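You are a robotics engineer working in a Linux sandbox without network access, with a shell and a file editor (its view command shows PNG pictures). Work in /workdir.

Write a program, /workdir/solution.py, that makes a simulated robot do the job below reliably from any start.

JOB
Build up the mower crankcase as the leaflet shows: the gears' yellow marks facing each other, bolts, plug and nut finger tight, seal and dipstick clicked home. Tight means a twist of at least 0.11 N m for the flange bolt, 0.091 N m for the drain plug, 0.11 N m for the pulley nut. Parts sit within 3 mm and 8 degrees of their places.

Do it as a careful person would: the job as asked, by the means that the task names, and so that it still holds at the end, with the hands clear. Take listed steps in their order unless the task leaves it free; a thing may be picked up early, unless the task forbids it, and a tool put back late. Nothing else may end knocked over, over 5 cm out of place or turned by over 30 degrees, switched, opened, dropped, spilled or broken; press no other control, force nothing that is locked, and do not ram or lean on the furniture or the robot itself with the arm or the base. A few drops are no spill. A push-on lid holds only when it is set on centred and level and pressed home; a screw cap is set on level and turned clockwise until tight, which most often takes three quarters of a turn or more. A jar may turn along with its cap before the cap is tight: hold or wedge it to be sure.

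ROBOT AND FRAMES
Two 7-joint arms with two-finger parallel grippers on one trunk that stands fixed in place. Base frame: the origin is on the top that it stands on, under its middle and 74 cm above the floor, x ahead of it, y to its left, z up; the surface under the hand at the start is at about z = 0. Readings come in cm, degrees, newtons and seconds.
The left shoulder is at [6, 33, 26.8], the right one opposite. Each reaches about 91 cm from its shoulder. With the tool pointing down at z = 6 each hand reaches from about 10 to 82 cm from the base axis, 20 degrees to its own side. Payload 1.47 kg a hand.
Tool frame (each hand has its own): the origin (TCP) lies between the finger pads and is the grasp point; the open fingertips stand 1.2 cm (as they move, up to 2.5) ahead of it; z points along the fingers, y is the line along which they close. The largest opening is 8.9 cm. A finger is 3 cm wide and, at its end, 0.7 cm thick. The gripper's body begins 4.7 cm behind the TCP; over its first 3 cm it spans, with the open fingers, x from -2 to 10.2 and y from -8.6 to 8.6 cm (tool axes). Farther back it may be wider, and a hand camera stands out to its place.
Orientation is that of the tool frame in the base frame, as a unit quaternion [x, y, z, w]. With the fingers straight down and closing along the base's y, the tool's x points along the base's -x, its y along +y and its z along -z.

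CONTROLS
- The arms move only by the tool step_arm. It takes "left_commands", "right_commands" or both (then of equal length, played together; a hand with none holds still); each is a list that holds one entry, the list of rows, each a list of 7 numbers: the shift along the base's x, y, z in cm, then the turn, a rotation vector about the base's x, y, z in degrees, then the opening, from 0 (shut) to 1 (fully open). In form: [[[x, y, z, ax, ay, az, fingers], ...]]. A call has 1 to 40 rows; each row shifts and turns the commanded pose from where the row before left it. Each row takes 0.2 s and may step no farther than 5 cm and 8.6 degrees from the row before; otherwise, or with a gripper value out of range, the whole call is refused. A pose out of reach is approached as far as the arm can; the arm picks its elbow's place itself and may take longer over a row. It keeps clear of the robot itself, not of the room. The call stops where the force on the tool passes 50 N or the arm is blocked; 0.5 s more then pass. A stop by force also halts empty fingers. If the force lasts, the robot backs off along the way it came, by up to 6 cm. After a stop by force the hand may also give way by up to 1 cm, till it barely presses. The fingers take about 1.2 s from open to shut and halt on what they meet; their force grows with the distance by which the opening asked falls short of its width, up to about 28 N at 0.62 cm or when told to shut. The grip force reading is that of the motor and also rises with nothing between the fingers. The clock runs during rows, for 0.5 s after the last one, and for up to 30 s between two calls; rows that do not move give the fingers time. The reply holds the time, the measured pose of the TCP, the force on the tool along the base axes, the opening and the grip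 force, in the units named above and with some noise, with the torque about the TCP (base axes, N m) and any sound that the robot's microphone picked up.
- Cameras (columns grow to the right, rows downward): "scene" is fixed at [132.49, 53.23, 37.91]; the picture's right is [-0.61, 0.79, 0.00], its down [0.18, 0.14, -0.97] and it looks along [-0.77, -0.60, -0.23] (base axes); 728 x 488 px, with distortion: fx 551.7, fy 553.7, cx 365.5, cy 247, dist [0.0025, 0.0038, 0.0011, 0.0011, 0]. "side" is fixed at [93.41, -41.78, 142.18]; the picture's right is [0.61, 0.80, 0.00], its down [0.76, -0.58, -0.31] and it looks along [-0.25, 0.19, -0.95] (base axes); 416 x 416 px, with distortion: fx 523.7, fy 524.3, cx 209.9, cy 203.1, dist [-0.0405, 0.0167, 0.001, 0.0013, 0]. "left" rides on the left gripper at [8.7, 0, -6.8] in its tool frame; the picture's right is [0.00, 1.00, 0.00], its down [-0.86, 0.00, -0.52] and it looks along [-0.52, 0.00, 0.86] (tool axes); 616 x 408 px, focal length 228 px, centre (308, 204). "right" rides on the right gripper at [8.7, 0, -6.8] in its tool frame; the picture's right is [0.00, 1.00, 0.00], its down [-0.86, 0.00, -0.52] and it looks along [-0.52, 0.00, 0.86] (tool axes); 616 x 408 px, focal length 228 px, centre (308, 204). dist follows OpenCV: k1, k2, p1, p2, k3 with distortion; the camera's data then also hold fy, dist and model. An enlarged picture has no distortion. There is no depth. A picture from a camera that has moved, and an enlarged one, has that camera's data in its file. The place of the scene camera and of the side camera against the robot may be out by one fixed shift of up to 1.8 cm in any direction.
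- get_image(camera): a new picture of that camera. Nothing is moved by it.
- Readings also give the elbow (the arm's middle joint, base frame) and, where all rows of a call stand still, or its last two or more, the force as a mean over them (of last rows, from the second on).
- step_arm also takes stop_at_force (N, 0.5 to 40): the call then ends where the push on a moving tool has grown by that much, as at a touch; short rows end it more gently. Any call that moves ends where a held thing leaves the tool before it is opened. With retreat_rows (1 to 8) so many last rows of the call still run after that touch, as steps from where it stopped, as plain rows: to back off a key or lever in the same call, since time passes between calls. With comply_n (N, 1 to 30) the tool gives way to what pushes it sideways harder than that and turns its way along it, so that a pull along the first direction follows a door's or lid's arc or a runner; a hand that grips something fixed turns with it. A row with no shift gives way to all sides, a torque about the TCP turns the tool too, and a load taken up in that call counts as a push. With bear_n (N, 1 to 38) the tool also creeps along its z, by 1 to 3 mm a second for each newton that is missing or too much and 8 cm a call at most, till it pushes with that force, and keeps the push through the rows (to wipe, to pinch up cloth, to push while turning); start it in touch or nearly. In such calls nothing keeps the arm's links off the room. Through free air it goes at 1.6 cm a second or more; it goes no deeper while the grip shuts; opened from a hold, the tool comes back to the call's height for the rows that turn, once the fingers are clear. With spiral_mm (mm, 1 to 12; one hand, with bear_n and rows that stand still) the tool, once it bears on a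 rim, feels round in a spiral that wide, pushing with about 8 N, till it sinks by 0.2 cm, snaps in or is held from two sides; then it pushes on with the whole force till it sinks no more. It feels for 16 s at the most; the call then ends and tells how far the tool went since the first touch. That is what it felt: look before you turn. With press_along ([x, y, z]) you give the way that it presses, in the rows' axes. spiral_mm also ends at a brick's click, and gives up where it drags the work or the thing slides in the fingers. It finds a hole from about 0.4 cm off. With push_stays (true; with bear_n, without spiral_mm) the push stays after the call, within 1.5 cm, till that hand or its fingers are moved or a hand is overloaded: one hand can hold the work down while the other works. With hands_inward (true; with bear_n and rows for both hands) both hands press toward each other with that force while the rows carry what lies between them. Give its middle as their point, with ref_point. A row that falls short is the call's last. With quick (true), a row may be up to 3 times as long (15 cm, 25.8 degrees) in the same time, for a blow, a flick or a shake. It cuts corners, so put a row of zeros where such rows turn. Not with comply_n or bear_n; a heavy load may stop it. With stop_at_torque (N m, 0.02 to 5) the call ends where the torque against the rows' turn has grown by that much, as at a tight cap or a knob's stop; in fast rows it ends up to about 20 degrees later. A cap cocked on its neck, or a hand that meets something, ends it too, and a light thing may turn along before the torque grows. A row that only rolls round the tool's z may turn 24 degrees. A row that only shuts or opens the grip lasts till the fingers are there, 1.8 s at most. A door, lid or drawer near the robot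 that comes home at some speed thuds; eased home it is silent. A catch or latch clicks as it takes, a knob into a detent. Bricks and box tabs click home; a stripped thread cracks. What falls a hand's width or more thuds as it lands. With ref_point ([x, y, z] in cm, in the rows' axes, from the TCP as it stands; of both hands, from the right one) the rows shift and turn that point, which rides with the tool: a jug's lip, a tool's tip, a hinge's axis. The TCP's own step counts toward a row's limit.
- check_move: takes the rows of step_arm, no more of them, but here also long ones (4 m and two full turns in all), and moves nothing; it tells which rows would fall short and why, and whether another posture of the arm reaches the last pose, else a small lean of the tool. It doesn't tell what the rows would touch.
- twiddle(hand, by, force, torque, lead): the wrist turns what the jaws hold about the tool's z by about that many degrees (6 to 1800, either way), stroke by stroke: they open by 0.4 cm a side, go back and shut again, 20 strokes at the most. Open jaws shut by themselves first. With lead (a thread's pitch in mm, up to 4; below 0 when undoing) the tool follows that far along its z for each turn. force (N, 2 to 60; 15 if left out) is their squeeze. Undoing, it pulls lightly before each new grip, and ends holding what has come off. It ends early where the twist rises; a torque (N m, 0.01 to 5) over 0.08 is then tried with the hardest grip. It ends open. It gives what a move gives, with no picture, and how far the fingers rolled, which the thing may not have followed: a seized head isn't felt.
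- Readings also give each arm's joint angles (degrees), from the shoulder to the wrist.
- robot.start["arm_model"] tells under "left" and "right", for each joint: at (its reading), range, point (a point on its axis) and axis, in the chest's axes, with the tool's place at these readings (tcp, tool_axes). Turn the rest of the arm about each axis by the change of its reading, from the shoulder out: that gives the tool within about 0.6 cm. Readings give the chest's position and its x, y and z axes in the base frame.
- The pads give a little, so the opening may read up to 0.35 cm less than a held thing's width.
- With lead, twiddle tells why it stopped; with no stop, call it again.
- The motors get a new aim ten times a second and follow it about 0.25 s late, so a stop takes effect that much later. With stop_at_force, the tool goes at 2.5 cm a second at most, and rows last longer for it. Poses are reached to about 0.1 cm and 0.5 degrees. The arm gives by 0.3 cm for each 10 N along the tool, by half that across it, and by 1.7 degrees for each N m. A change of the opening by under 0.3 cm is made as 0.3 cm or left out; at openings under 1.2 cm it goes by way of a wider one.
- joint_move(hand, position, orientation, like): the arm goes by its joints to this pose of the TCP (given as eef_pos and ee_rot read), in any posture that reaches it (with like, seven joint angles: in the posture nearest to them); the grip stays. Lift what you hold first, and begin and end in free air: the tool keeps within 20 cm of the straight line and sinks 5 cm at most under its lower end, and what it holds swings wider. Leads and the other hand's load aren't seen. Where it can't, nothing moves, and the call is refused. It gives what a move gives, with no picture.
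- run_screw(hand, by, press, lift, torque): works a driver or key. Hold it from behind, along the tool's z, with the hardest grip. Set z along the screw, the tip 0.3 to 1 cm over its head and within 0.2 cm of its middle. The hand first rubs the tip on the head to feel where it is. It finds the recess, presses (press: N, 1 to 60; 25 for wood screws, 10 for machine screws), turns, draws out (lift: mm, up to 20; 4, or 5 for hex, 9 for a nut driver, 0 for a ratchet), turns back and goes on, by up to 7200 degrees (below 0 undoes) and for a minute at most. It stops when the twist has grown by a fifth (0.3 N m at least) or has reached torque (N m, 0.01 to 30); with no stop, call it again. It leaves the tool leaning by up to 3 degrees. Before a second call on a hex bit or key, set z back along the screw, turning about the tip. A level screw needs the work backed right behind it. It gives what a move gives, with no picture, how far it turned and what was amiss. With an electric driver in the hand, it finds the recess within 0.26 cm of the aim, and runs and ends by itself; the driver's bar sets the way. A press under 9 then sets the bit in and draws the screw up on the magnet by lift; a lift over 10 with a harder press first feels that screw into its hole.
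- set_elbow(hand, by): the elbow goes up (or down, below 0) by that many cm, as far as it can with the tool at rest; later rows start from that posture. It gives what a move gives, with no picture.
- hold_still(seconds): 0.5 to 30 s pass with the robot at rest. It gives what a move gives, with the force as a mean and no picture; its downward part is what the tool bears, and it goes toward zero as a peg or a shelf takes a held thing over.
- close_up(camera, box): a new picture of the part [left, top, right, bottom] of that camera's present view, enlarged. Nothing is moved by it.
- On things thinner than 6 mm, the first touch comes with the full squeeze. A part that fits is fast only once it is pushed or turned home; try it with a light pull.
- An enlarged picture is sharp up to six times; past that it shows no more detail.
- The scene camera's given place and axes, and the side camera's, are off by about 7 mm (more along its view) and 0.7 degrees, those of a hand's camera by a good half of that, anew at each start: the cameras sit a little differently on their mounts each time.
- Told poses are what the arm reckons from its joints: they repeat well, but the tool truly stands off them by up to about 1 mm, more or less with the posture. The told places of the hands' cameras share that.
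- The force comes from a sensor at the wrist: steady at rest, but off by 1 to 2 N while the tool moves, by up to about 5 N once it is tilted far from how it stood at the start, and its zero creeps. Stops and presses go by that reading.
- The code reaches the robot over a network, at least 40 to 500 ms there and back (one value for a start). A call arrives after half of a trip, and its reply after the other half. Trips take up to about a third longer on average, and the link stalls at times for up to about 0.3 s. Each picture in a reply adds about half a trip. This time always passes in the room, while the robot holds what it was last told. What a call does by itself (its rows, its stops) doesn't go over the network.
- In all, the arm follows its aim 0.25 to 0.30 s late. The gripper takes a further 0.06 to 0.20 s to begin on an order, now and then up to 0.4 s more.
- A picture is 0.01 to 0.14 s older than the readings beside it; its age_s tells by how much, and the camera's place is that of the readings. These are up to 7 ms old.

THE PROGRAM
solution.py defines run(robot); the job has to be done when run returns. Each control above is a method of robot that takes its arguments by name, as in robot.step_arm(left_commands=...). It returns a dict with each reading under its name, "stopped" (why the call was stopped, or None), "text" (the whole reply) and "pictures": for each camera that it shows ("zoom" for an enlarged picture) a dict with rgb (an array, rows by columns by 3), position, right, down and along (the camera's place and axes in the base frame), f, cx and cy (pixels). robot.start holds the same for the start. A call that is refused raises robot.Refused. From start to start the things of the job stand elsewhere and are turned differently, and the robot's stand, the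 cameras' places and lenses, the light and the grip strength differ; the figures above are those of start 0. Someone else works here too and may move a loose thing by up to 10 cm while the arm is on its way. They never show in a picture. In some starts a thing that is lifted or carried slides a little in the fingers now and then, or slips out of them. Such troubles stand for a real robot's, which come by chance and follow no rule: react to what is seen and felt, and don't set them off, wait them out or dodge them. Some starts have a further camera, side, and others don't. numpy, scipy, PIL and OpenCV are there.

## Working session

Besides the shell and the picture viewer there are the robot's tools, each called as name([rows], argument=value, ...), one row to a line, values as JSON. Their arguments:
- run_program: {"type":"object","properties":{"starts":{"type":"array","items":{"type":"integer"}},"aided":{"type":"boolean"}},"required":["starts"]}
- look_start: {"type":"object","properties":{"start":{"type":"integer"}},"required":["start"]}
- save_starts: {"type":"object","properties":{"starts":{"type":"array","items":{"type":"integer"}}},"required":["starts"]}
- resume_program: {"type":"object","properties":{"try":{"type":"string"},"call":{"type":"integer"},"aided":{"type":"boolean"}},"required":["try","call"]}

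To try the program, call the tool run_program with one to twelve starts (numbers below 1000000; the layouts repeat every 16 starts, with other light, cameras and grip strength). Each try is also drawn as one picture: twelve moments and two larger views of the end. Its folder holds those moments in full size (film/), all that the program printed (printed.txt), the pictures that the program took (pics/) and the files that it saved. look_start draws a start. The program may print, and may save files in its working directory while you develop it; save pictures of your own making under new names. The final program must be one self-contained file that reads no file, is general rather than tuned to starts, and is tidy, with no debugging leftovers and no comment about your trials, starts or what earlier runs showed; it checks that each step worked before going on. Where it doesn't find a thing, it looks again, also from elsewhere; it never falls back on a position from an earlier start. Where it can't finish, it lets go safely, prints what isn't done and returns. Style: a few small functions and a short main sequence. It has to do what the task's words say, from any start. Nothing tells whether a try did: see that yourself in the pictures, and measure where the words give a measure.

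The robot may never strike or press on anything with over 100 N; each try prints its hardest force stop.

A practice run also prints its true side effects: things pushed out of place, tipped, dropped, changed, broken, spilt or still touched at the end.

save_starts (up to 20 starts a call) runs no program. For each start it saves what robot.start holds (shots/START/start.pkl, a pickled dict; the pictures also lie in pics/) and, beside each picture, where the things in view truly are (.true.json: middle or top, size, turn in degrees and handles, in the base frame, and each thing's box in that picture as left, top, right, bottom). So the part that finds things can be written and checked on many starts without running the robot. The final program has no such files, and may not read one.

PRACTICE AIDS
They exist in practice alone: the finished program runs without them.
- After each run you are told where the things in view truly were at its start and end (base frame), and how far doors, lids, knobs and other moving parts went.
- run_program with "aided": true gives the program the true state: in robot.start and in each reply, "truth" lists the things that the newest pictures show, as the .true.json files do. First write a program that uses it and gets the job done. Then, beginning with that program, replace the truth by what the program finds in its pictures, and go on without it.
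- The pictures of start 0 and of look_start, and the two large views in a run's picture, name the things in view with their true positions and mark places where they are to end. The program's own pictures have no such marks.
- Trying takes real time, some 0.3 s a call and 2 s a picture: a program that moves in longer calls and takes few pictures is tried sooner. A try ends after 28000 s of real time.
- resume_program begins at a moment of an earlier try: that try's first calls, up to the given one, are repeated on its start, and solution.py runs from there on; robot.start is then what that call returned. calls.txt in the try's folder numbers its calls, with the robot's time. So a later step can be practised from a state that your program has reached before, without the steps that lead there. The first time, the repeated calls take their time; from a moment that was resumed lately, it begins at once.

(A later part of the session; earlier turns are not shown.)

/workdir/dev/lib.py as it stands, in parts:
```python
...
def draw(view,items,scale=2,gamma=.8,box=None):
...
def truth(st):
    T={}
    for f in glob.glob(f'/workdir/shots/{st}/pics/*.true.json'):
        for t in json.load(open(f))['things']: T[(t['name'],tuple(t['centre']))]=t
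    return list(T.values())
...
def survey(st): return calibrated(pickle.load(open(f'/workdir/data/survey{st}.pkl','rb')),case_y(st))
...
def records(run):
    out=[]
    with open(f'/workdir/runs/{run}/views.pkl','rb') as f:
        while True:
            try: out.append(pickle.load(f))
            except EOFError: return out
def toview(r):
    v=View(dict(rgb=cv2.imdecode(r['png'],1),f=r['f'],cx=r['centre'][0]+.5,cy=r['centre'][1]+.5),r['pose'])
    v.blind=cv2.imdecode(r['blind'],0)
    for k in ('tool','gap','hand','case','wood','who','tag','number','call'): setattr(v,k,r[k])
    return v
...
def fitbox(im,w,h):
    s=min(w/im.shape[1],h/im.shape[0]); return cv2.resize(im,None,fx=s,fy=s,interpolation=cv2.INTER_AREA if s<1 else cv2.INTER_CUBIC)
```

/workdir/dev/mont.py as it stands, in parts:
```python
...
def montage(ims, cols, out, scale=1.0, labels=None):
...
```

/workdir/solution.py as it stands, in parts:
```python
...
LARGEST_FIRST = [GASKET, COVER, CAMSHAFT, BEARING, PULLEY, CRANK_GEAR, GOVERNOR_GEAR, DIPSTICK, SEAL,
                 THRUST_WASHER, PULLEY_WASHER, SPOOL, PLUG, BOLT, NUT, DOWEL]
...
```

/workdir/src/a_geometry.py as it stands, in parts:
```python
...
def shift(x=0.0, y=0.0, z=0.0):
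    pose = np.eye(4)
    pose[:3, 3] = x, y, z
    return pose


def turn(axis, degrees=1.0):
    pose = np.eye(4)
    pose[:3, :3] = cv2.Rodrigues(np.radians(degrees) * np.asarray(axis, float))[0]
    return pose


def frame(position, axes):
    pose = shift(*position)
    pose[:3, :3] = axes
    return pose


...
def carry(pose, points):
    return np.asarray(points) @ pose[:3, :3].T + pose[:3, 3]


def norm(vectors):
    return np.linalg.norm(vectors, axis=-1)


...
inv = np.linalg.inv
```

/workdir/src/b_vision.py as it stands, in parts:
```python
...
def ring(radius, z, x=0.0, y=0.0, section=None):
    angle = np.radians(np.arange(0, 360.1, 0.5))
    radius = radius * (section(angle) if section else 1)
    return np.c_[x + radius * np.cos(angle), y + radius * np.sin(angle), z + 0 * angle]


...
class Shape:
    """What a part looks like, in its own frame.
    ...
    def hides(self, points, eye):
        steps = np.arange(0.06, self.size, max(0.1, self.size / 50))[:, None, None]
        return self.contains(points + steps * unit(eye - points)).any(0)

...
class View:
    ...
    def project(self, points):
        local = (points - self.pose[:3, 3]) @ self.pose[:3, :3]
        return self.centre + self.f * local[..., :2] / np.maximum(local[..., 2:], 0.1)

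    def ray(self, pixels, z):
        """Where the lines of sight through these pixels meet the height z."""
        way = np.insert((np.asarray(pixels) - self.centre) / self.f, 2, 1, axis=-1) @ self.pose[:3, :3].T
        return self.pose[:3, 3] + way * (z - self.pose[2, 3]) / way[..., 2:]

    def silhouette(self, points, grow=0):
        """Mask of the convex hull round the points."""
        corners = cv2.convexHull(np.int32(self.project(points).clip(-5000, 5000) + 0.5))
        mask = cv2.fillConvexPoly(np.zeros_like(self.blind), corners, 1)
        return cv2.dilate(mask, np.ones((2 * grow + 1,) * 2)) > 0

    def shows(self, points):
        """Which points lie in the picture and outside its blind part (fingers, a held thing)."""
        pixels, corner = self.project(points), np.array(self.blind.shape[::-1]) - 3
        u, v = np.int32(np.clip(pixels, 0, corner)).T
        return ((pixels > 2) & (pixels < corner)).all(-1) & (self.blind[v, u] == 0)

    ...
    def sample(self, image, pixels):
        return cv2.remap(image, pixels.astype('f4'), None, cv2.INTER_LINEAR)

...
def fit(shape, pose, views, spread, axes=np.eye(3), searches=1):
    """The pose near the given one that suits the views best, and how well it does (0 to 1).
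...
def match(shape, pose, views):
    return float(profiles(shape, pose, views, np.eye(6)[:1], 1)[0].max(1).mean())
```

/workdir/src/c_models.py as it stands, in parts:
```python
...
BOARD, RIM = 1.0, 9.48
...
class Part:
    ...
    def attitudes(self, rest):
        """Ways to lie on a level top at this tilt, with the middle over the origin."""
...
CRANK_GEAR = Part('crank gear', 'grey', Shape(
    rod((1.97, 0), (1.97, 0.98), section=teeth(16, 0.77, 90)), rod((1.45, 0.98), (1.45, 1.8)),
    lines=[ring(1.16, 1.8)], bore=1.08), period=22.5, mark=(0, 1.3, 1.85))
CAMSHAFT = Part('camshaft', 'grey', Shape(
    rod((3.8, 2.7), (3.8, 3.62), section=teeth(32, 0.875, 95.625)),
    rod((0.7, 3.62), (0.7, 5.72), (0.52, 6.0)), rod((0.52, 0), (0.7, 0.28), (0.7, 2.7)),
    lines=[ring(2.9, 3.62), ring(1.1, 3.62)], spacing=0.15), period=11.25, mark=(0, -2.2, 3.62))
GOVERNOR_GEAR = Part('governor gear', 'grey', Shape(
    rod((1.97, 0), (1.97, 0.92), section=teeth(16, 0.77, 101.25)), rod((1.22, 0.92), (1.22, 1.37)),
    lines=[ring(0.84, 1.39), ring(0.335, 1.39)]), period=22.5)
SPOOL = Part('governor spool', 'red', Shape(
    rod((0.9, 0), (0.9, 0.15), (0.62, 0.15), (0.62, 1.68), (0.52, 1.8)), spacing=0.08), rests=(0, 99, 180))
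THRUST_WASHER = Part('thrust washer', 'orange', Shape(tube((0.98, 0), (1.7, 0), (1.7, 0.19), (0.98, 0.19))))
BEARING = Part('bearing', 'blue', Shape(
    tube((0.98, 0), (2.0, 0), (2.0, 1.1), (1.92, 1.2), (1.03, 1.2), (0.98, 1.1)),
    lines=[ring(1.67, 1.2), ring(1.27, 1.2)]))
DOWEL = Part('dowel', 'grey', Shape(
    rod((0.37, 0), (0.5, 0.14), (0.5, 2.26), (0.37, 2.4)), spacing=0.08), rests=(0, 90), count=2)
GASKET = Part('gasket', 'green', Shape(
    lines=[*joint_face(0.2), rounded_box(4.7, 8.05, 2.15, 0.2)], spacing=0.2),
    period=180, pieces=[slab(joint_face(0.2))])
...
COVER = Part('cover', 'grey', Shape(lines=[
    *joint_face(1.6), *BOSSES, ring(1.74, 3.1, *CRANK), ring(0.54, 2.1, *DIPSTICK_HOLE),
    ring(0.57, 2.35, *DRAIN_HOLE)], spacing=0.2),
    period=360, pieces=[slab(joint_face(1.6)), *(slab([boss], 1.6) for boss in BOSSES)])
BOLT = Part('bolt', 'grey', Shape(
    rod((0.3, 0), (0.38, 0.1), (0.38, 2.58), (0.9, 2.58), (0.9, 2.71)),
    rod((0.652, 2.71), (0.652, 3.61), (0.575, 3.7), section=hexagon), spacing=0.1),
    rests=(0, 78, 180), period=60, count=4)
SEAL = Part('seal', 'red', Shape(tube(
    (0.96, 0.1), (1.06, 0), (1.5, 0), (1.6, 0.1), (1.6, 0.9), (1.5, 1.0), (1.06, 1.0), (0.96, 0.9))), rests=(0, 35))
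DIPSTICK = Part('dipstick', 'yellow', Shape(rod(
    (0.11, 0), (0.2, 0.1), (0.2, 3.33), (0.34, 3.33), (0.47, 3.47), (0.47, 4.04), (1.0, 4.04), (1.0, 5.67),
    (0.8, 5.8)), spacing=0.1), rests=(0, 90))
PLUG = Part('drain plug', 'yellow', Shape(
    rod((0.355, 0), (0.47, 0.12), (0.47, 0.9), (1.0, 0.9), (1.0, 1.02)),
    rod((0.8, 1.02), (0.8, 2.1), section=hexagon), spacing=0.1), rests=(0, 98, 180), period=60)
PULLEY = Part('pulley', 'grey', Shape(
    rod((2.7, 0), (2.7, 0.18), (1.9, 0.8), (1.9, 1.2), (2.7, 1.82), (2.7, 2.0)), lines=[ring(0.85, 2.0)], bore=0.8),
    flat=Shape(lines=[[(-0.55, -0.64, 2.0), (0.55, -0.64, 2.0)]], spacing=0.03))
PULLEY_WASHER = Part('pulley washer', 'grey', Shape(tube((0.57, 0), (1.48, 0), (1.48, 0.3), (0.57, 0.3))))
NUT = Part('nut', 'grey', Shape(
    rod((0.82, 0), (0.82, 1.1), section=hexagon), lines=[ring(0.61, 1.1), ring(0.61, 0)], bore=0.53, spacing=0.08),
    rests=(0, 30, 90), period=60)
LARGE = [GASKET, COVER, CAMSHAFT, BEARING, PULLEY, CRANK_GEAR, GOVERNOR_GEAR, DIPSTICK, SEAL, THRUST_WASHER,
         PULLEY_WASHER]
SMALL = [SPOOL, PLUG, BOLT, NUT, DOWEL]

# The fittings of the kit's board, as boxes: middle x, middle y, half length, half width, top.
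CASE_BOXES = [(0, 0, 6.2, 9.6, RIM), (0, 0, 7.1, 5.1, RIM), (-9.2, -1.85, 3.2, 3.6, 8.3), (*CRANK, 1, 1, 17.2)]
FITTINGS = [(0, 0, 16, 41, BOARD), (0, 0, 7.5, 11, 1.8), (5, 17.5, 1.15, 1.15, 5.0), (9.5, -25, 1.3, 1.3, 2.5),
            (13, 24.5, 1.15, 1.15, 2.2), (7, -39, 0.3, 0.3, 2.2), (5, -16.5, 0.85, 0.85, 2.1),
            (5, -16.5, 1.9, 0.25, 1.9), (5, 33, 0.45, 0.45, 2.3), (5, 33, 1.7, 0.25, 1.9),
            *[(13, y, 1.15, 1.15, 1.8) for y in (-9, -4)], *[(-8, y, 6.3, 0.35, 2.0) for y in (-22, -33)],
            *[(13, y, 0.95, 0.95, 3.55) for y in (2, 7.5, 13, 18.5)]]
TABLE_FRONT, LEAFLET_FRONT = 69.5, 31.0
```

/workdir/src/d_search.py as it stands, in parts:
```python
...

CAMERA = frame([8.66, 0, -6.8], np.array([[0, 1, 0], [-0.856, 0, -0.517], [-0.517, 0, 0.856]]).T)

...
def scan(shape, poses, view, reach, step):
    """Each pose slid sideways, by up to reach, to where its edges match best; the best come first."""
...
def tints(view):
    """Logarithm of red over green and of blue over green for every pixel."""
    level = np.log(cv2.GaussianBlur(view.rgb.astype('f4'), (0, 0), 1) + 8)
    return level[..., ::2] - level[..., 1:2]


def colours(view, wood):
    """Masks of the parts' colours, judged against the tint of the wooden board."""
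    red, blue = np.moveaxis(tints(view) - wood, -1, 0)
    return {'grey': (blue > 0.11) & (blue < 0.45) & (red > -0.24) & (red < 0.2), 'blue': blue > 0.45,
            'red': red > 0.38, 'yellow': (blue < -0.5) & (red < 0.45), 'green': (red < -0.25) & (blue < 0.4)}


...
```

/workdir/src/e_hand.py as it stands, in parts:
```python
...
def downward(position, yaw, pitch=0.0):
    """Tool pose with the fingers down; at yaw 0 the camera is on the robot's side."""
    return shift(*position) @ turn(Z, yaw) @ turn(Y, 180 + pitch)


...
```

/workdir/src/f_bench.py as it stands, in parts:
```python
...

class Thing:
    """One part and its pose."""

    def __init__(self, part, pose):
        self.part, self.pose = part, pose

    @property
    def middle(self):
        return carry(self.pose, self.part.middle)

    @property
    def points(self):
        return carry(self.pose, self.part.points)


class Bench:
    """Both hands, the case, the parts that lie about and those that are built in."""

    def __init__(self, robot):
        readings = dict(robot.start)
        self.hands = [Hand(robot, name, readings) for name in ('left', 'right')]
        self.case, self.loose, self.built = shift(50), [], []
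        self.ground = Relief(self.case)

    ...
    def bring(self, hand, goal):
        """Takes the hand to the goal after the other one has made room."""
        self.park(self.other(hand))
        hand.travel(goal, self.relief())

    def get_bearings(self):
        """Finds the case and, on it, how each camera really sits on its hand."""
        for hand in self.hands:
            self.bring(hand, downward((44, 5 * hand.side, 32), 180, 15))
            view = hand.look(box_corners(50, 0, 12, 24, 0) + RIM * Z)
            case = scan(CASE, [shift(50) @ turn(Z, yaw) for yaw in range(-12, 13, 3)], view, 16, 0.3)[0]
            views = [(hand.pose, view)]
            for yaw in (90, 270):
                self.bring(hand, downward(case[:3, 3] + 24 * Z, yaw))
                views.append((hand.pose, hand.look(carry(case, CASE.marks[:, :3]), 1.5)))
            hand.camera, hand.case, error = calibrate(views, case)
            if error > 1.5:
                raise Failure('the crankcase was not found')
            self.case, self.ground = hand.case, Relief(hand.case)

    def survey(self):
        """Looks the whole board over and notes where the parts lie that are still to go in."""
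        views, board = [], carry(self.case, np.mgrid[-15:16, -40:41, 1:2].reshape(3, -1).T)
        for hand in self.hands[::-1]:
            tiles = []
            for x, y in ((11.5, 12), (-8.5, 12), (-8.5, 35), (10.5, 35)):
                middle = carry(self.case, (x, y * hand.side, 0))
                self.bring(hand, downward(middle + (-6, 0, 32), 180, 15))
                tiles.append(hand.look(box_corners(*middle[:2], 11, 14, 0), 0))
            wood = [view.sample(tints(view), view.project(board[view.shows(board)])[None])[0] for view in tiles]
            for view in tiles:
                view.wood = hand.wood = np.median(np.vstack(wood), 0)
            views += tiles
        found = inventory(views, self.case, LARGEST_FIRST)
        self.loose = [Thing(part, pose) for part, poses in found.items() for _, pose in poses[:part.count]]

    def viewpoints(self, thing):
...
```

View /tmp/m.png

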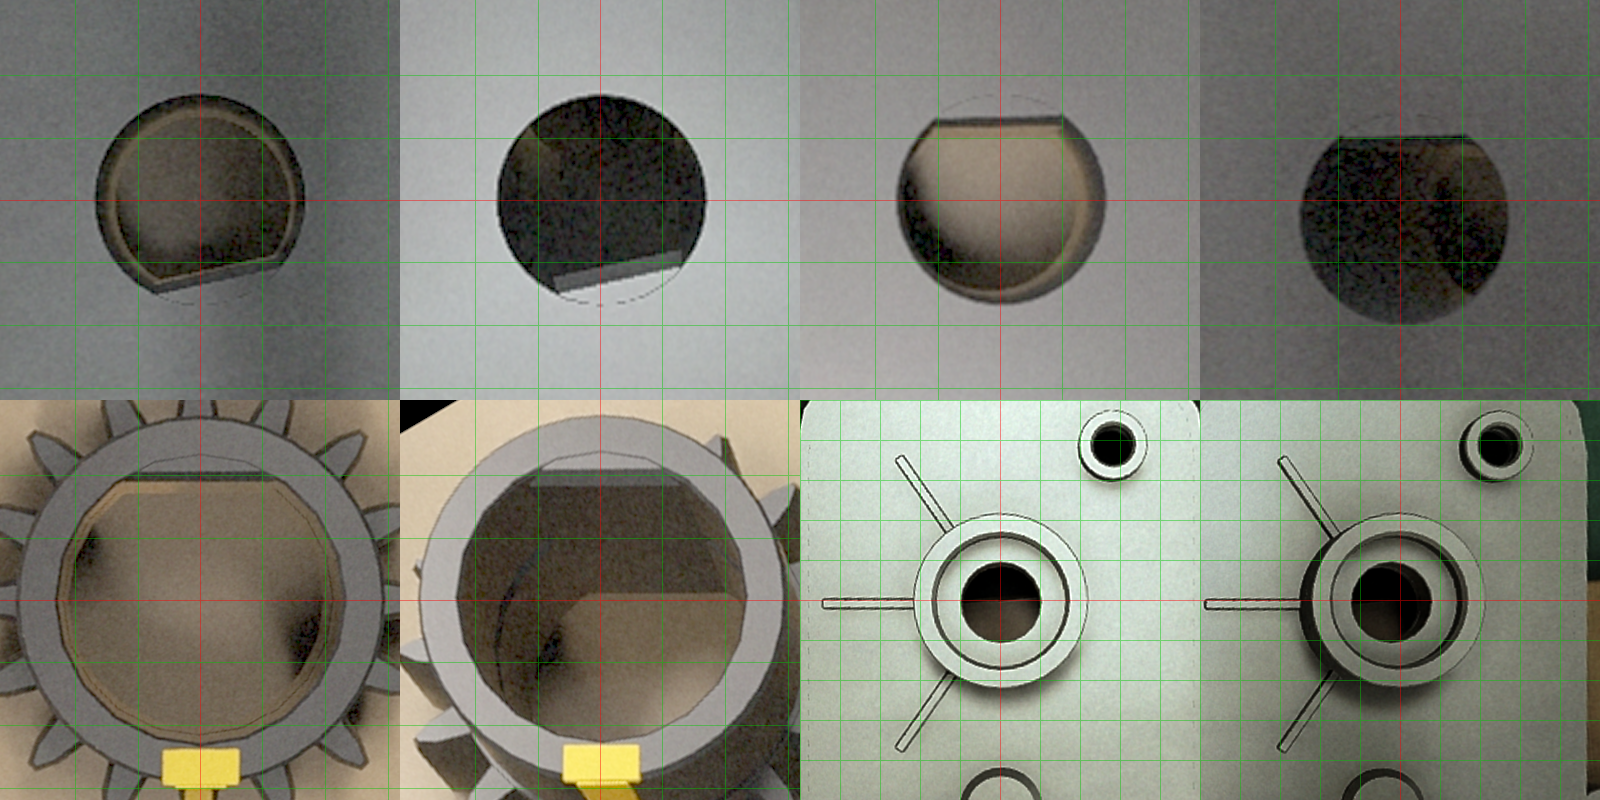

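```bash
cd /workdir; python3 - <<'E'
s=open('/workdir/src/c_models.py').read()
s=s.replace("flat=Shape(lines=[[(-0.55, -0.64, 2.0), (0.55, -0.64, 2.0)]], spacing=0.03))","flat=Shape(lines=[[(-0.5, y, z), (0.5, y, z)] for y, z in ((-0.67, 2.0), (-0.6, 1.92))], spacing=0.03))")
s=s.replace("lines=[ring(1.16, 1.8)], bore=1.08), period=22.5, mark=(0, 1.3, 1.85))","lines=[ring(1.16, 1.8)], bore=1.15), period=22.5, mark=(0, 1.33, 1.85))")
s=s.replace("lines=[ring(0.85, 2.0)], bore=0.8)","lines=[ring(0.84, 2.0)], bore=0.8)")
open('/workdir/src/c_models.py','w').write(s)
s=open('/workdir/src/d_search.py').read()
a=s.index('def colours'); 
s=s[:a]+'''def colours(view):
    """Masks of the parts' colours, judged against the tint of the wooden board."""
    red, blue = np.moveaxis(tints(view) - view.wood, -1, 0)
    grey = (blue > 0.11) & (blue < 0.45) & (red > -0.24) & (red < 0.2)
    return {'grey': grey, 'blue': blue > 0.45, 'green': (red < -0.25) & (blue < 0.4),
            'red': (red > 0.38) & (blue > -0.1), 'orange': (red > 0.12) & (blue < -0.05) & (red > -0.5 * blue),
            'yellow': (blue < -0.5) & (red < 0.45)}


def box_corners(x, y, half_x, half_y, top):
    return np.array(list(itertools.product((x - half_x, x + half_x), (y - half_y, y + half_y), (0, top))))


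def floor_at(case, point):
    x, y, _ = carry(inv(case), point)
    return BOARD if abs(x) < FITTINGS[0][2] and abs(y) < FITTINGS[0][3] else 0.0


def yellowness(part, pose, views):
    """How yellow the views are, at most, where the part's mark should be."""
    spot = carry(pose, part.mark)[None]
    seen = [view.sample(view.rgb, view.project(spot)[None])[0, 0] + 8.0 for view in views if view.shows(spot)[0]]
    return max((np.log(green / blue) for _, green, blue in seen), default=0.0)


def orient(part, pose, views):
    """The pose turned about the part's axis so that its flats or its mark lie as in the views."""
    if part.mark:
        turns, merit = np.arange(0, 360, part.period), lambda turned: yellowness(part, turned, views)
    elif part.flat:
        turns, merit = np.arange(0, 360, 2), lambda turned: match(part.flat, turned, views)
    else:
        turns, merit = range(0, 60 if part.period == 60 else 1, 8), lambda turned: match(part.shape, turned, views)
    return max((pose @ turn(Z, angle) for angle in turns), key=merit)


def guesses(part, place, view, reach):
    """Likely poses of a part that lies within reach of this place on the table or the board."""
    for rest in part.rests:
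        poses = [shift(*place) @ attitude for attitude in part.attitudes(rest)]
        yield from scan(part.shape, poses, view, reach, 0.08 + 0.05 * reach)[:1 if rest % 180 == 0 else 3]


def coverage(part, pose, view, patch):
    """Overlap (0 to 1) between a patch of the picture and what the part would cover of it."""
    body = view.silhouette(carry(pose, part.points))
    if part.shape.solids:
        rows, columns = np.nonzero(body)
        behind = view.ray(np.c_[columns, rows], carry(pose, part.points)[:, 2].min())
        body[rows, columns] = part.shape.hides(carry(inv(pose), behind), carry(inv(pose), view.pose[:3, 3]))
    return (body & patch).sum() / (body | patch).sum()


def candidates(part, view, mask, case):
    """(score, pose) for every patch of the mask that may be this part."""
    scale = view.f / view.pose[2, 3] / 1.1
    patches = cv2.morphologyEx(mask.astype('u1'), cv2.MORPH_CLOSE, np.ones((int(0.25 * scale) | 1,) * 2))
    for outline in cv2.findContours(patches, cv2.RETR_EXTERNAL, cv2.CHAIN_APPROX_SIMPLE)[0]:
        centre, radius = cv2.minEnclosingCircle(outline)
        hull, span = cv2.convexHull(outline), radius / scale
        if not 0.55 * part.radius < span < 1.5 * part.shape.size or cv2.contourArea(hull) < (0.5 * scale) ** 2:
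            continue
        floor = floor_at(case, view.ray(centre, BOARD))
        place = view.ray(centre, floor + part.height / 2) * [1, 1, 0] + floor * Z
        patch = cv2.fillConvexPoly(np.zeros_like(patches), hull, 1) > 0
        if part.shape.solids and part.colour != 'blue':
            patch &= patches > 0
        lean = 30 / (part.shape.size + 1)
        for pose in guesses(part, place, view, 0.5 + 0.3 * span):
            pose, score = fit(part.shape, orient(part, pose, [view]), [view], (.2, .2, .4, lean, lean, lean))
            score *= view.shows(carry(pose, part.points)).mean() * np.sqrt(coverage(part, pose, view, patch))
            if part.mark and yellowness(part, orient(part, pose, [view]), [view]) < 0.7:
                score *= 0.6
            yield score, pose


def inventory(views, case, wanted):
    """The wanted parts that the views show, as Things. Each patch goes to the part that suits it best."""
    board = carry(case, np.mgrid[-15:16, -40:41, 1:2].reshape(3, -1).T)
    masks, things = [], []
    for view in views:
        ahead = view.ray(np.dstack(np.indices(view.blind.shape)[::-1]), 0)[..., 0]
        free = (ahead < TABLE_FRONT + 1) & (ahead > LEAFLET_FRONT - 5)
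        for box in CASE_BOXES:
            free &= ~view.silhouette(carry(case, box_corners(*box)), 2)
        masks.append({name: mask & free for name, mask in colours(view).items()})
        masks[-1]['green'] &= view.silhouette(board)
    for group in ([GASKET, COVER], LARGE, SMALL):
        parts = [part for part in wanted if part in group]
        ranked = sorted((Thing(part, pose, score) for part in set(parts) for view, mask in zip(views, masks)
                         for score, pose in candidates(part, view, mask[part.colour], case)), key=lambda t: -t.score)
        spots, table = [], np.full((len(parts), len(ranked) + len(parts)), Thing(None, None, 0.3))
        for thing in ranked:
            near = [norm((thing.middle - spot)[:2]) < max(1.3, 0.6 * thing.part.radius) for spot in spots]
            spots += [] if any(near) else [thing.middle]
            for row, part in enumerate(parts):
                cell = row, (near + [True]).index(True)
                if part is thing.part and thing.score > table[cell].score:
                    table[cell] = thing
        scores = np.vectorize(lambda thing: thing.score, otypes=[float])(table)
        found = [thing for thing in table[optimize.linear_sum_assignment(-scores ** 2)] if thing.part]
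        for thing, (view, mask) in itertools.product(found, zip(views, masks)):
            if thing.part is not GASKET:
                body = view.silhouette(thing.points, 2)
                mask.update({name: pixels & ~body for name, pixels in mask.items()})
        things += found
    return things
'''
s=s.replace('''CAMERA = frame(''','''class Thing:
    """One part, its pose and how well that suits the pictures."""

    def __init__(self, part, pose, score=1.0):
        self.part, self.pose, self.score = part, pose, score

    @property
    def middle(self):
        return carry(self.pose, self.part.middle)

    @property
    def points(self):
        return carry(self.pose, self.part.points)


CAMERA = frame(''')
open('/workdir/src/d_search.py','w').write(s)
s=open('/workdir/src/c_models.py').read()
s=s.replace('''LARGE = [GASKET, COVER, CAMSHAFT, BEARING, PULLEY, CRANK_GEAR, GOVERNOR_GEAR, DIPSTICK, SEAL, THRUST_WASHER,
         PULLEY_WASHER]
SMALL = [SPOOL, PLUG, BOLT, NUT, DOWEL]
''','''LARGE = [CAMSHAFT, BEARING, PULLEY, CRANK_GEAR, GOVERNOR_GEAR, DIPSTICK, PLUG, SEAL, SPOOL, THRUST_WASHER,
         PULLEY_WASHER]
SMALL = [BOLT, NUT, DOWEL]
KIT = [part for part in [GASKET, COVER, *LARGE, *SMALL] for _ in range(part.count)]
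''')
open('/workdir/src/c_models.py','w').write(s)
s=open('/workdir/src/f_bench.py').read()
a=s.index('class Thing'); b=s.index('class Bench'); s=s[:a]+s[b:]
s=s.replace('''        found = inventory(views, self.case, LARGEST_FIRST)
        self.loose = [Thing(part, pose) for part, poses in found.items() for _, pose in poses[:part.count]]
''','''        self.loose = inventory(views, self.case, KIT)
''')
s=s.replace('''            for yaw in (90, 270):
                self.bring(hand, downward(case[:3, 3] + 24 * Z, yaw))
''','''            for place, yaw in (((0, 0, 24), 90), ((0, 0, 24), 270), ((-3, 20 * hand.side, 28), 180)):
                self.bring(hand, downward(carry(case, place), yaw))
''')
open('/workdir/src/f_bench.py','w').write(s)
E
cat > dev/t_inv.py <<'E'
import sys; sys.path.insert(0,'/workdir/dev')
import os; os.environ['OMP_NUM_THREADS']=os.environ['OPENBLAS_NUM_THREADS']='1'
from lib import *
cv2.setNumThreads(1)
NAMES={'bearing':'crank bearing','dowel':'dowel pin','gasket':'case gasket','cover':'sump cover','bolt':'flange bolt','pulley':'drive pulley'}
def tiles(st):
    if isinstance(st,str):
        T=[toview(r) for r in records(st) if r['kind']=='view' and r['who'].startswith('survey')][:8]; K=T[0].case; st=int(st.split('start')[1])%16
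    else:
        V=survey(st); T=[v for v in V if v.tag=='tile']; K=V[0].case
    board=carry(K,np.mgrid[-15:16,-40:41,1:2].reshape(3,-1).T)
    for h in ('left','right'):
        w=np.median(np.vstack([v.sample(tints(v),v.project(board[v.shows(board)])[None])[0] for v in T if v.hand==h]),0)
        for v in T:
            if v.hand==h: v.wood=w
    return T,K,st
def one(name):
    T,K,st=tiles(name)
    t=time.process_time(); F=inventory(T,K,KIT); t=time.process_time()-t
    tr=truth(st); line=f'{name} {t:.0f}s '; ims=[]
    for p in dict.fromkeys(KIT):
        L=[f for f in F if f.part is p]
        g=[np.array(x['centre']) for x in tr if x['name']==NAMES.get(p.name,p.name)]
        s=''
        for f in L:
            ok=min([norm((f.middle-c)[:2]) for c in g],default=-1)
            s+=f' {f.score*100:.0f}'+('!' if ok>.8 else '')
        if len(L)<p.count: s+=' MISSING'
        line+=' '+''.join(w[:2] for w in p.name.split())+s+';'
        for k in range(p.count):
            if k>=len(L): ims.append(np.zeros((100,100,3),'u1')); continue
            pose=L[k].pose; c=L[k].middle
            v=min(T,key=lambda v:norm(v.project(c)-[308,204])); u,w=v.project(c); r=p.shape.size*9+8
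            ims.append(cv2.resize(draw(v,[(p.shape,pose)],3,box=(u-r,w-r,u+r,w+r)),(100,100),interpolation=cv2.INTER_AREA))
    if isinstance(name,int): pickle.dump([(f.part.name,f.pose,f.score) for f in F],open(f'/workdir/data/inv{st}.pkl','wb'))
    return line,ims
if __name__=='__main__':
    from multiprocessing import Pool
    sts=[int(a) if a.isdigit() else a for a in sys.argv[1:]] or range(16); ims=[]
    for line,im in Pool(2).imap(one,sts): print(line); ims+=im[2:]
    montage(ims,18,'/tmp/m.png')
E
time python3 dev/t_inv.py
```

```text
0 27s  ga 77; co 84; ca 76; be 61; pu 80; crge 62; goge 81; di 65; drpl 74; se 76; gosp 84; thwa 75; puwa 87; bo 36! 48 44! 39!; nu 72; do 76 61;
1 30s  ga 65; co 80; ca 74; be 56; pu 75; crge 63; goge 77; di 63; drpl 66; se 69; gosp 87; thwa 72; puwa 86; bo 32 39 38! 35!; nu 74; do 52! 62;
2 24s  ga 71; co 77; ca 74; be 55; pu 79; crge 64; goge 77; di 66; drpl 65; se 65; gosp 80; thwa 73; puwa 86; bo 45 41 34! 35; nu 36; do 60! 59!;
3 28s  ga 74; co 81; ca 72; be 52; pu 75; crge 59; goge 73; di 66; drpl 69; se 69; gosp 81; thwa 69; puwa 85; bo 73 35! 35 45; nu 74; do 69 55!;
4 29s  ga 74; co 83; ca 70; be 53; pu 82; crge 57; goge 75; di 64; drpl 73; se 31; gosp 82; thwa 69; puwa 84; bo 38 45 73 42!; nu 70; do 69 52!;
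5 28s  ga 76; co 79; ca 77; be 55; pu 79; crge 65; goge 70; di 63; drpl 64; se MISSING; gosp 86; thwa 74; puwa 84; bo 39 39 53 36!; nu 66; do 70 66!;
6 24s  ga 71; co 79; ca 72; be 53; pu 80; crge 59; goge 74; di 66; drpl 68; se 31; gosp 78; thwa 70; puwa 86; bo 32! 34 35 36; nu 72; do 69 70;
7 30s  ga 67; co 58; ca 69; be 52; pu 83; crge 50; goge 71; di 68; drpl 69; se 47; gosp 76; thwa 69; puwa 86; bo 75 47 52 51; nu 75; do 69 65!;
8 23s  ga 71; co 58; ca 66; be 50; pu 81; crge 53; goge 66; di 69; drpl 71; se 73; gosp 81; thwa 66; puwa 87; bo 39 43 74 38; nu 74; do 61! 57;
9 28s  ga 68; co 80; ca 66; be 50; pu 71; crge 53; goge 70; di 64; drpl 68; se MISSING; gosp 84; thwa 65; puwa 86; bo 36 40 43 38!; nu 75; do 53 48!;
10 23s  ga 68; co 77; ca 75; be 55; pu 65; crge 60; goge 74; di 63; drpl 63; se 70; gosp 86; thwa 72; puwa 83; bo 34 49 37 35; nu 71; do 73 67;
11 28s  ga 72; co 83; ca 70; be 51; pu 82; crge 59; goge 71; di 67; drpl 65; se 71; gosp 84; thwa 68; puwa 87; bo 37 37 38 69; nu 61; do 68! 79;
12 26s  ga 67; co 83; ca 71; be 53; pu 83; crge 55; goge 74; di 65; drpl 66; se 37; gosp 85; thwa 69; puwa 86; bo 50 46 40 38; nu 53; do 57! 75;
13 28s  ga 63; co 75; ca 72; be 56; pu 82; crge 58; goge 77; di 57; drpl 73; se 75; gosp 80; thwa 74; puwa 86; bo 76 48 45 41; nu 44; do 67 65!;
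14 26s  ga 70; co 74; ca 72; be 52; pu 74; crge 62; goge 72; di 64; drpl 67; se MISSING; gosp 84; thwa 65!; puwa 87; bo 43 40 42! 33!; nu 71; do 68 64!;
15 26s  ga 63; co 81; ca 71; be 52; pu 81; crge 56; goge 73; di 54; drpl 59; se 71; gosp 83; thwa 69; puwa 85; bo 41 43! 38! 44!; nu 75; do 58! 56!;
real	4m0.374s
user	7m27.508s
sys	0m3.019s
```

```bash
cd /workdir; cat > /tmp/a.py <<'E'
import sys; sys.path.insert(0,'/workdir/dev')
from t_inv import *
ims=[]
for st in (0,1,2,15,9,14):
    T,K,_=tiles(st); F=pickle.load(open(f'data/inv{st}.pkl','rb'))
    G=[t for t in truth(st) if t['name'] in('flange bolt','dowel pin')]
    row=[];row2=[]
    for t in G[:6]:
        c=np.array(t['centre']); v=min(T,key=lambda v:norm(v.project(c)-[308,204])); u,w=np.int32(v.project(c)); r=48
        im=draw(v,[({p.name:p for p in KIT}[n].shape,p) for n,p,s in F if n in('bolt','dowel','nut')],3,box=(u-r,w-r,u+r,w+r))
        m=colours(v)['grey'][max(w-r,0):w+r,max(u-r,0):u+r]
        ims+=[fitbox(im,200,200),fitbox(m.astype('u1')*255,100,200)]
    ims+=[np.zeros((9,9,3),'u1')]*(12-2*len(G[:6]))
W=[np.hstack([cv2.copyMakeBorder(i if i.ndim==3 else cv2.cvtColor(i,8),0,200-i.shape[0],0,(200,100)[k%2]-i.shape[1],0) for k,i in enumerate(ims[r*12:r*12+12])]) for r in range(6)]
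cv2.imwrite('/tmp/m.png',np.vstack(W))
for st,c in ((5,None),(9,None),(4,None),(14,None)):
    T,K,_=tiles(st)
    for v in T:
        t=tints(v)-v.wood; m=(t[...,0]>.3)
        n,lab,stats,cen=cv2.connectedComponentsWithStats(m.astype('u1'))
        for i in range(1,n):
            if 400<stats[i,4]<6000: print(st,v.ray(cen[i],1.5)[:2].round(),stats[i,4],np.percentile(t[lab==i],[10,50,90],axis=0).T.round(2).tolist())
E
python3 /tmp/a.py
```

```text
5 [51. 42.] 1368 [[0.47, 0.63, 0.7], [-0.23, -0.16, -0.1]]
5 [52. 42.] 1743 [[0.45, 0.62, 0.7], [-0.24, -0.15, -0.08]]
5 [ 55. -17.] 2034 [[0.49, 0.71, 0.75], [-0.61, -0.51, -0.18]]
5 [ 42. -40.] 915 [[0.62, 0.98, 1.26], [-0.04, 0.06, 0.1]]
9 [53. 32.] 1862 [[0.48, 0.63, 0.71], [-0.23, -0.14, -0.07]]
9 [ 54. -27.] 2185 [[0.45, 0.72, 0.76], [-0.64, -0.56, -0.29]]
9 [ 61. -49.] 904 [[0.5, 0.93, 1.19], [-0.06, 0.03, 0.09]]
4 [60. 46.] 1968 [[0.46, 0.61, 0.68], [-0.2, -0.14, -0.04]]
4 [ 54. -12.] 1984 [[0.46, 0.68, 0.72], [-0.57, -0.49, -0.3]]
4 [ 52. -21.] 835 [[0.52, 1.12, 1.39], [-0.06, 0.02, 0.12]]
4 [ 52. -21.] 890 [[0.63, 1.06, 1.41], [-0.08, 0.04, 0.16]]
4 [ 52. -21.] 837 [[0.65, 1.16, 1.3], [-0.05, 0.03, 0.11]]
4 [ 52. -21.] 765 [[0.5, 0.98, 1.25], [-0.06, 0.04, 0.13]]
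14 [48. 32.] 2450 [[0.52, 0.66, 0.75], [-0.26, -0.16, -0.07]]
14 [58. 12.] 457 [[0.32, 0.39, 0.5], [-1.15, -0.91, -0.56]]
14 [49. 32.] 701 [[0.49, 0.65, 0.75], [-0.26, -0.16, -0.09]]
14 [ 55. -27.] 2092 [[0.45, 0.73, 0.76], [-0.64, -0.55, -0.31]]
14 [ 52. -48.] 578 [[0.57, 1.12, 1.3], [-0.12, -0.03, 0.05]]
14 [ 52. -48.] 765 [[0.51, 1.01, 1.23], [-0.08, -0.01, 0.05]]
```

View /tmp/m.png

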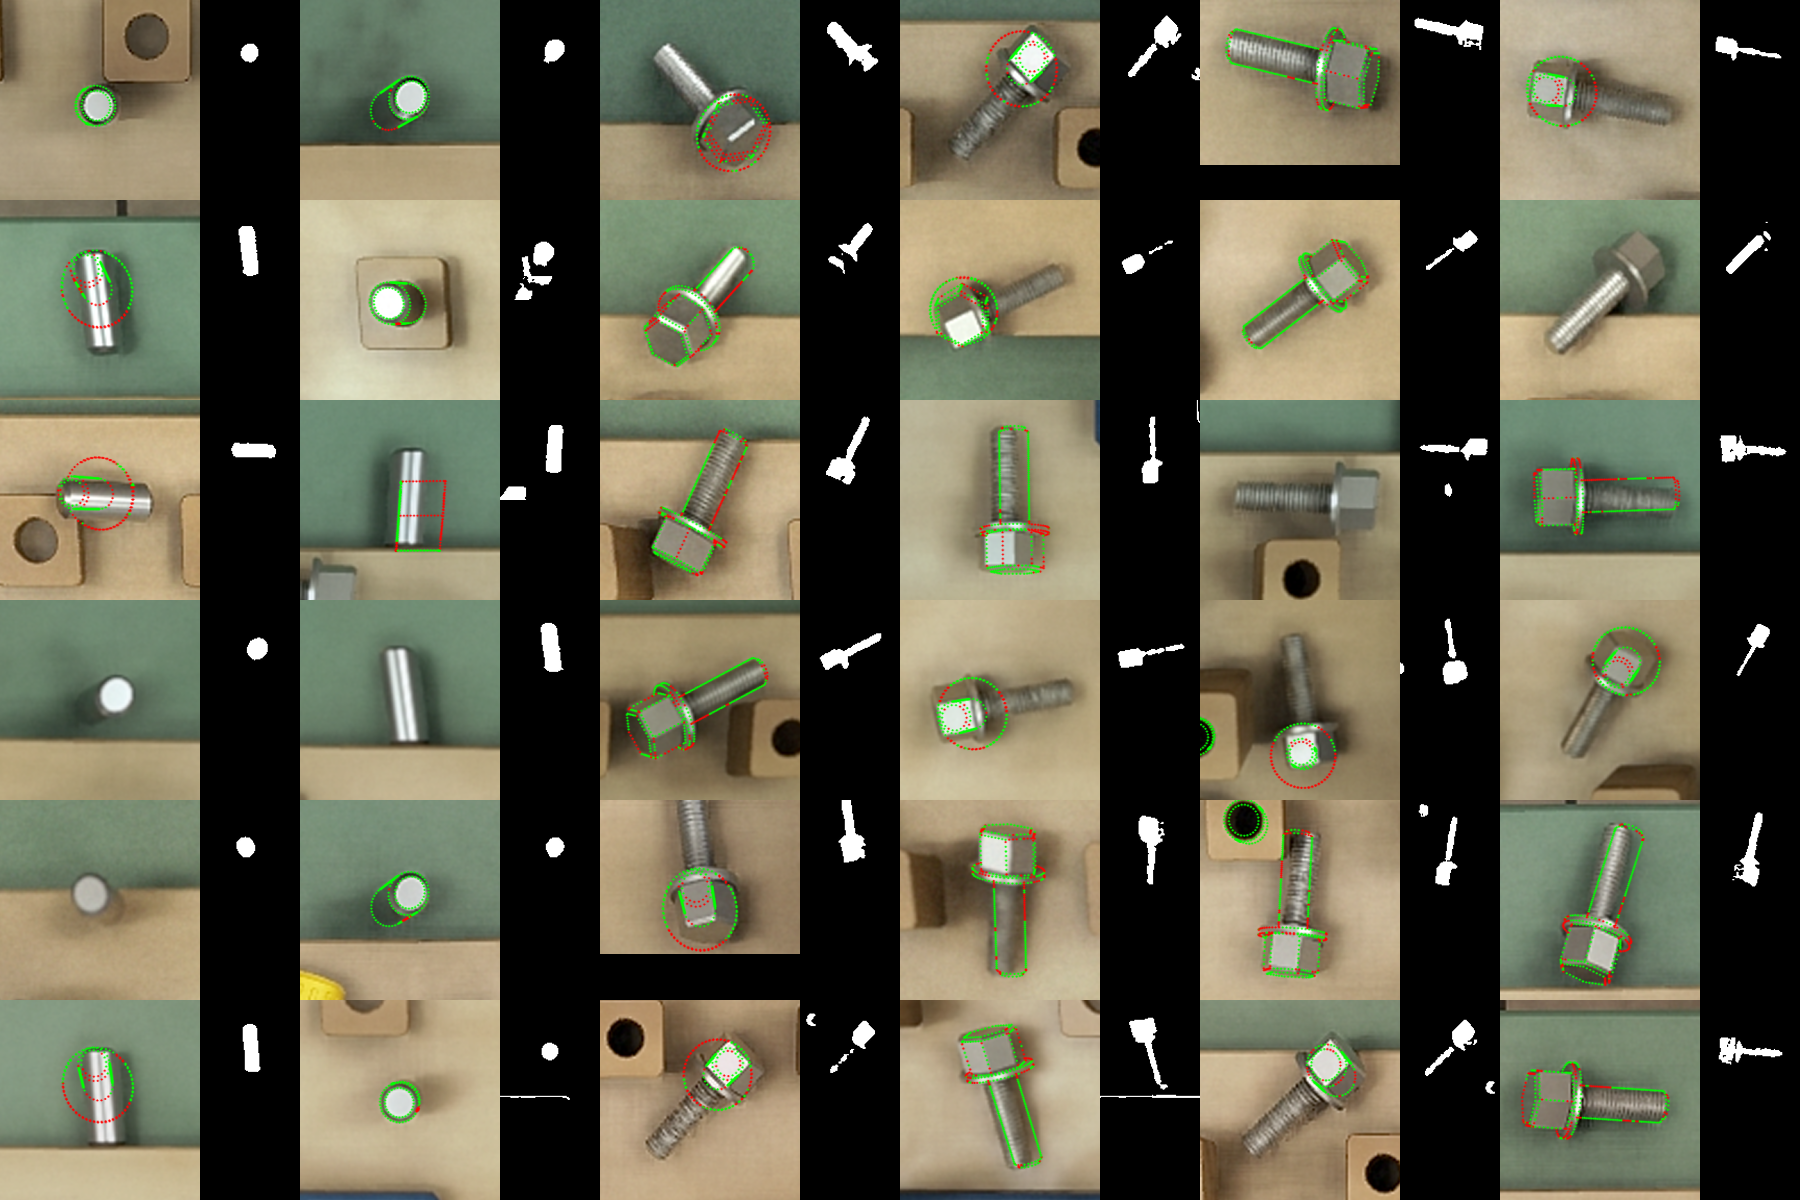

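```bash
cd /workdir; cat > /tmp/a.py <<'E'
import sys; sys.path.insert(0,'/workdir/dev')
from t_inv import *
ims=[]
for st in (1,8,15):
    T,K,_=tiles(st)
    for v in (T[0],T[4]):
        red,blue=np.moveaxis(tints(v)-v.wood,-1,0); lum=cv2.GaussianBlur(v.rgb[...,1],(0,0),1)
        base=(red>-.24)&(red<.2)&(blue<.45)&(lum>40)
        im=v.rgb[...,::-1].copy()//2
        im[base&(blue>.06)]=(255,0,0); im[base&(blue>.085)]=(0,255,255); im[base&(blue>.11)]=(255,255,255)
        ims.append(im); print(np.median(lum),lum.min())
montage(ims,3,'/tmp/m.png')
E
python3 /tmp/a.py
```

```text
140.0 0
134.0 1
122.0 0
118.0 2
105.0 0
116.0 2
```

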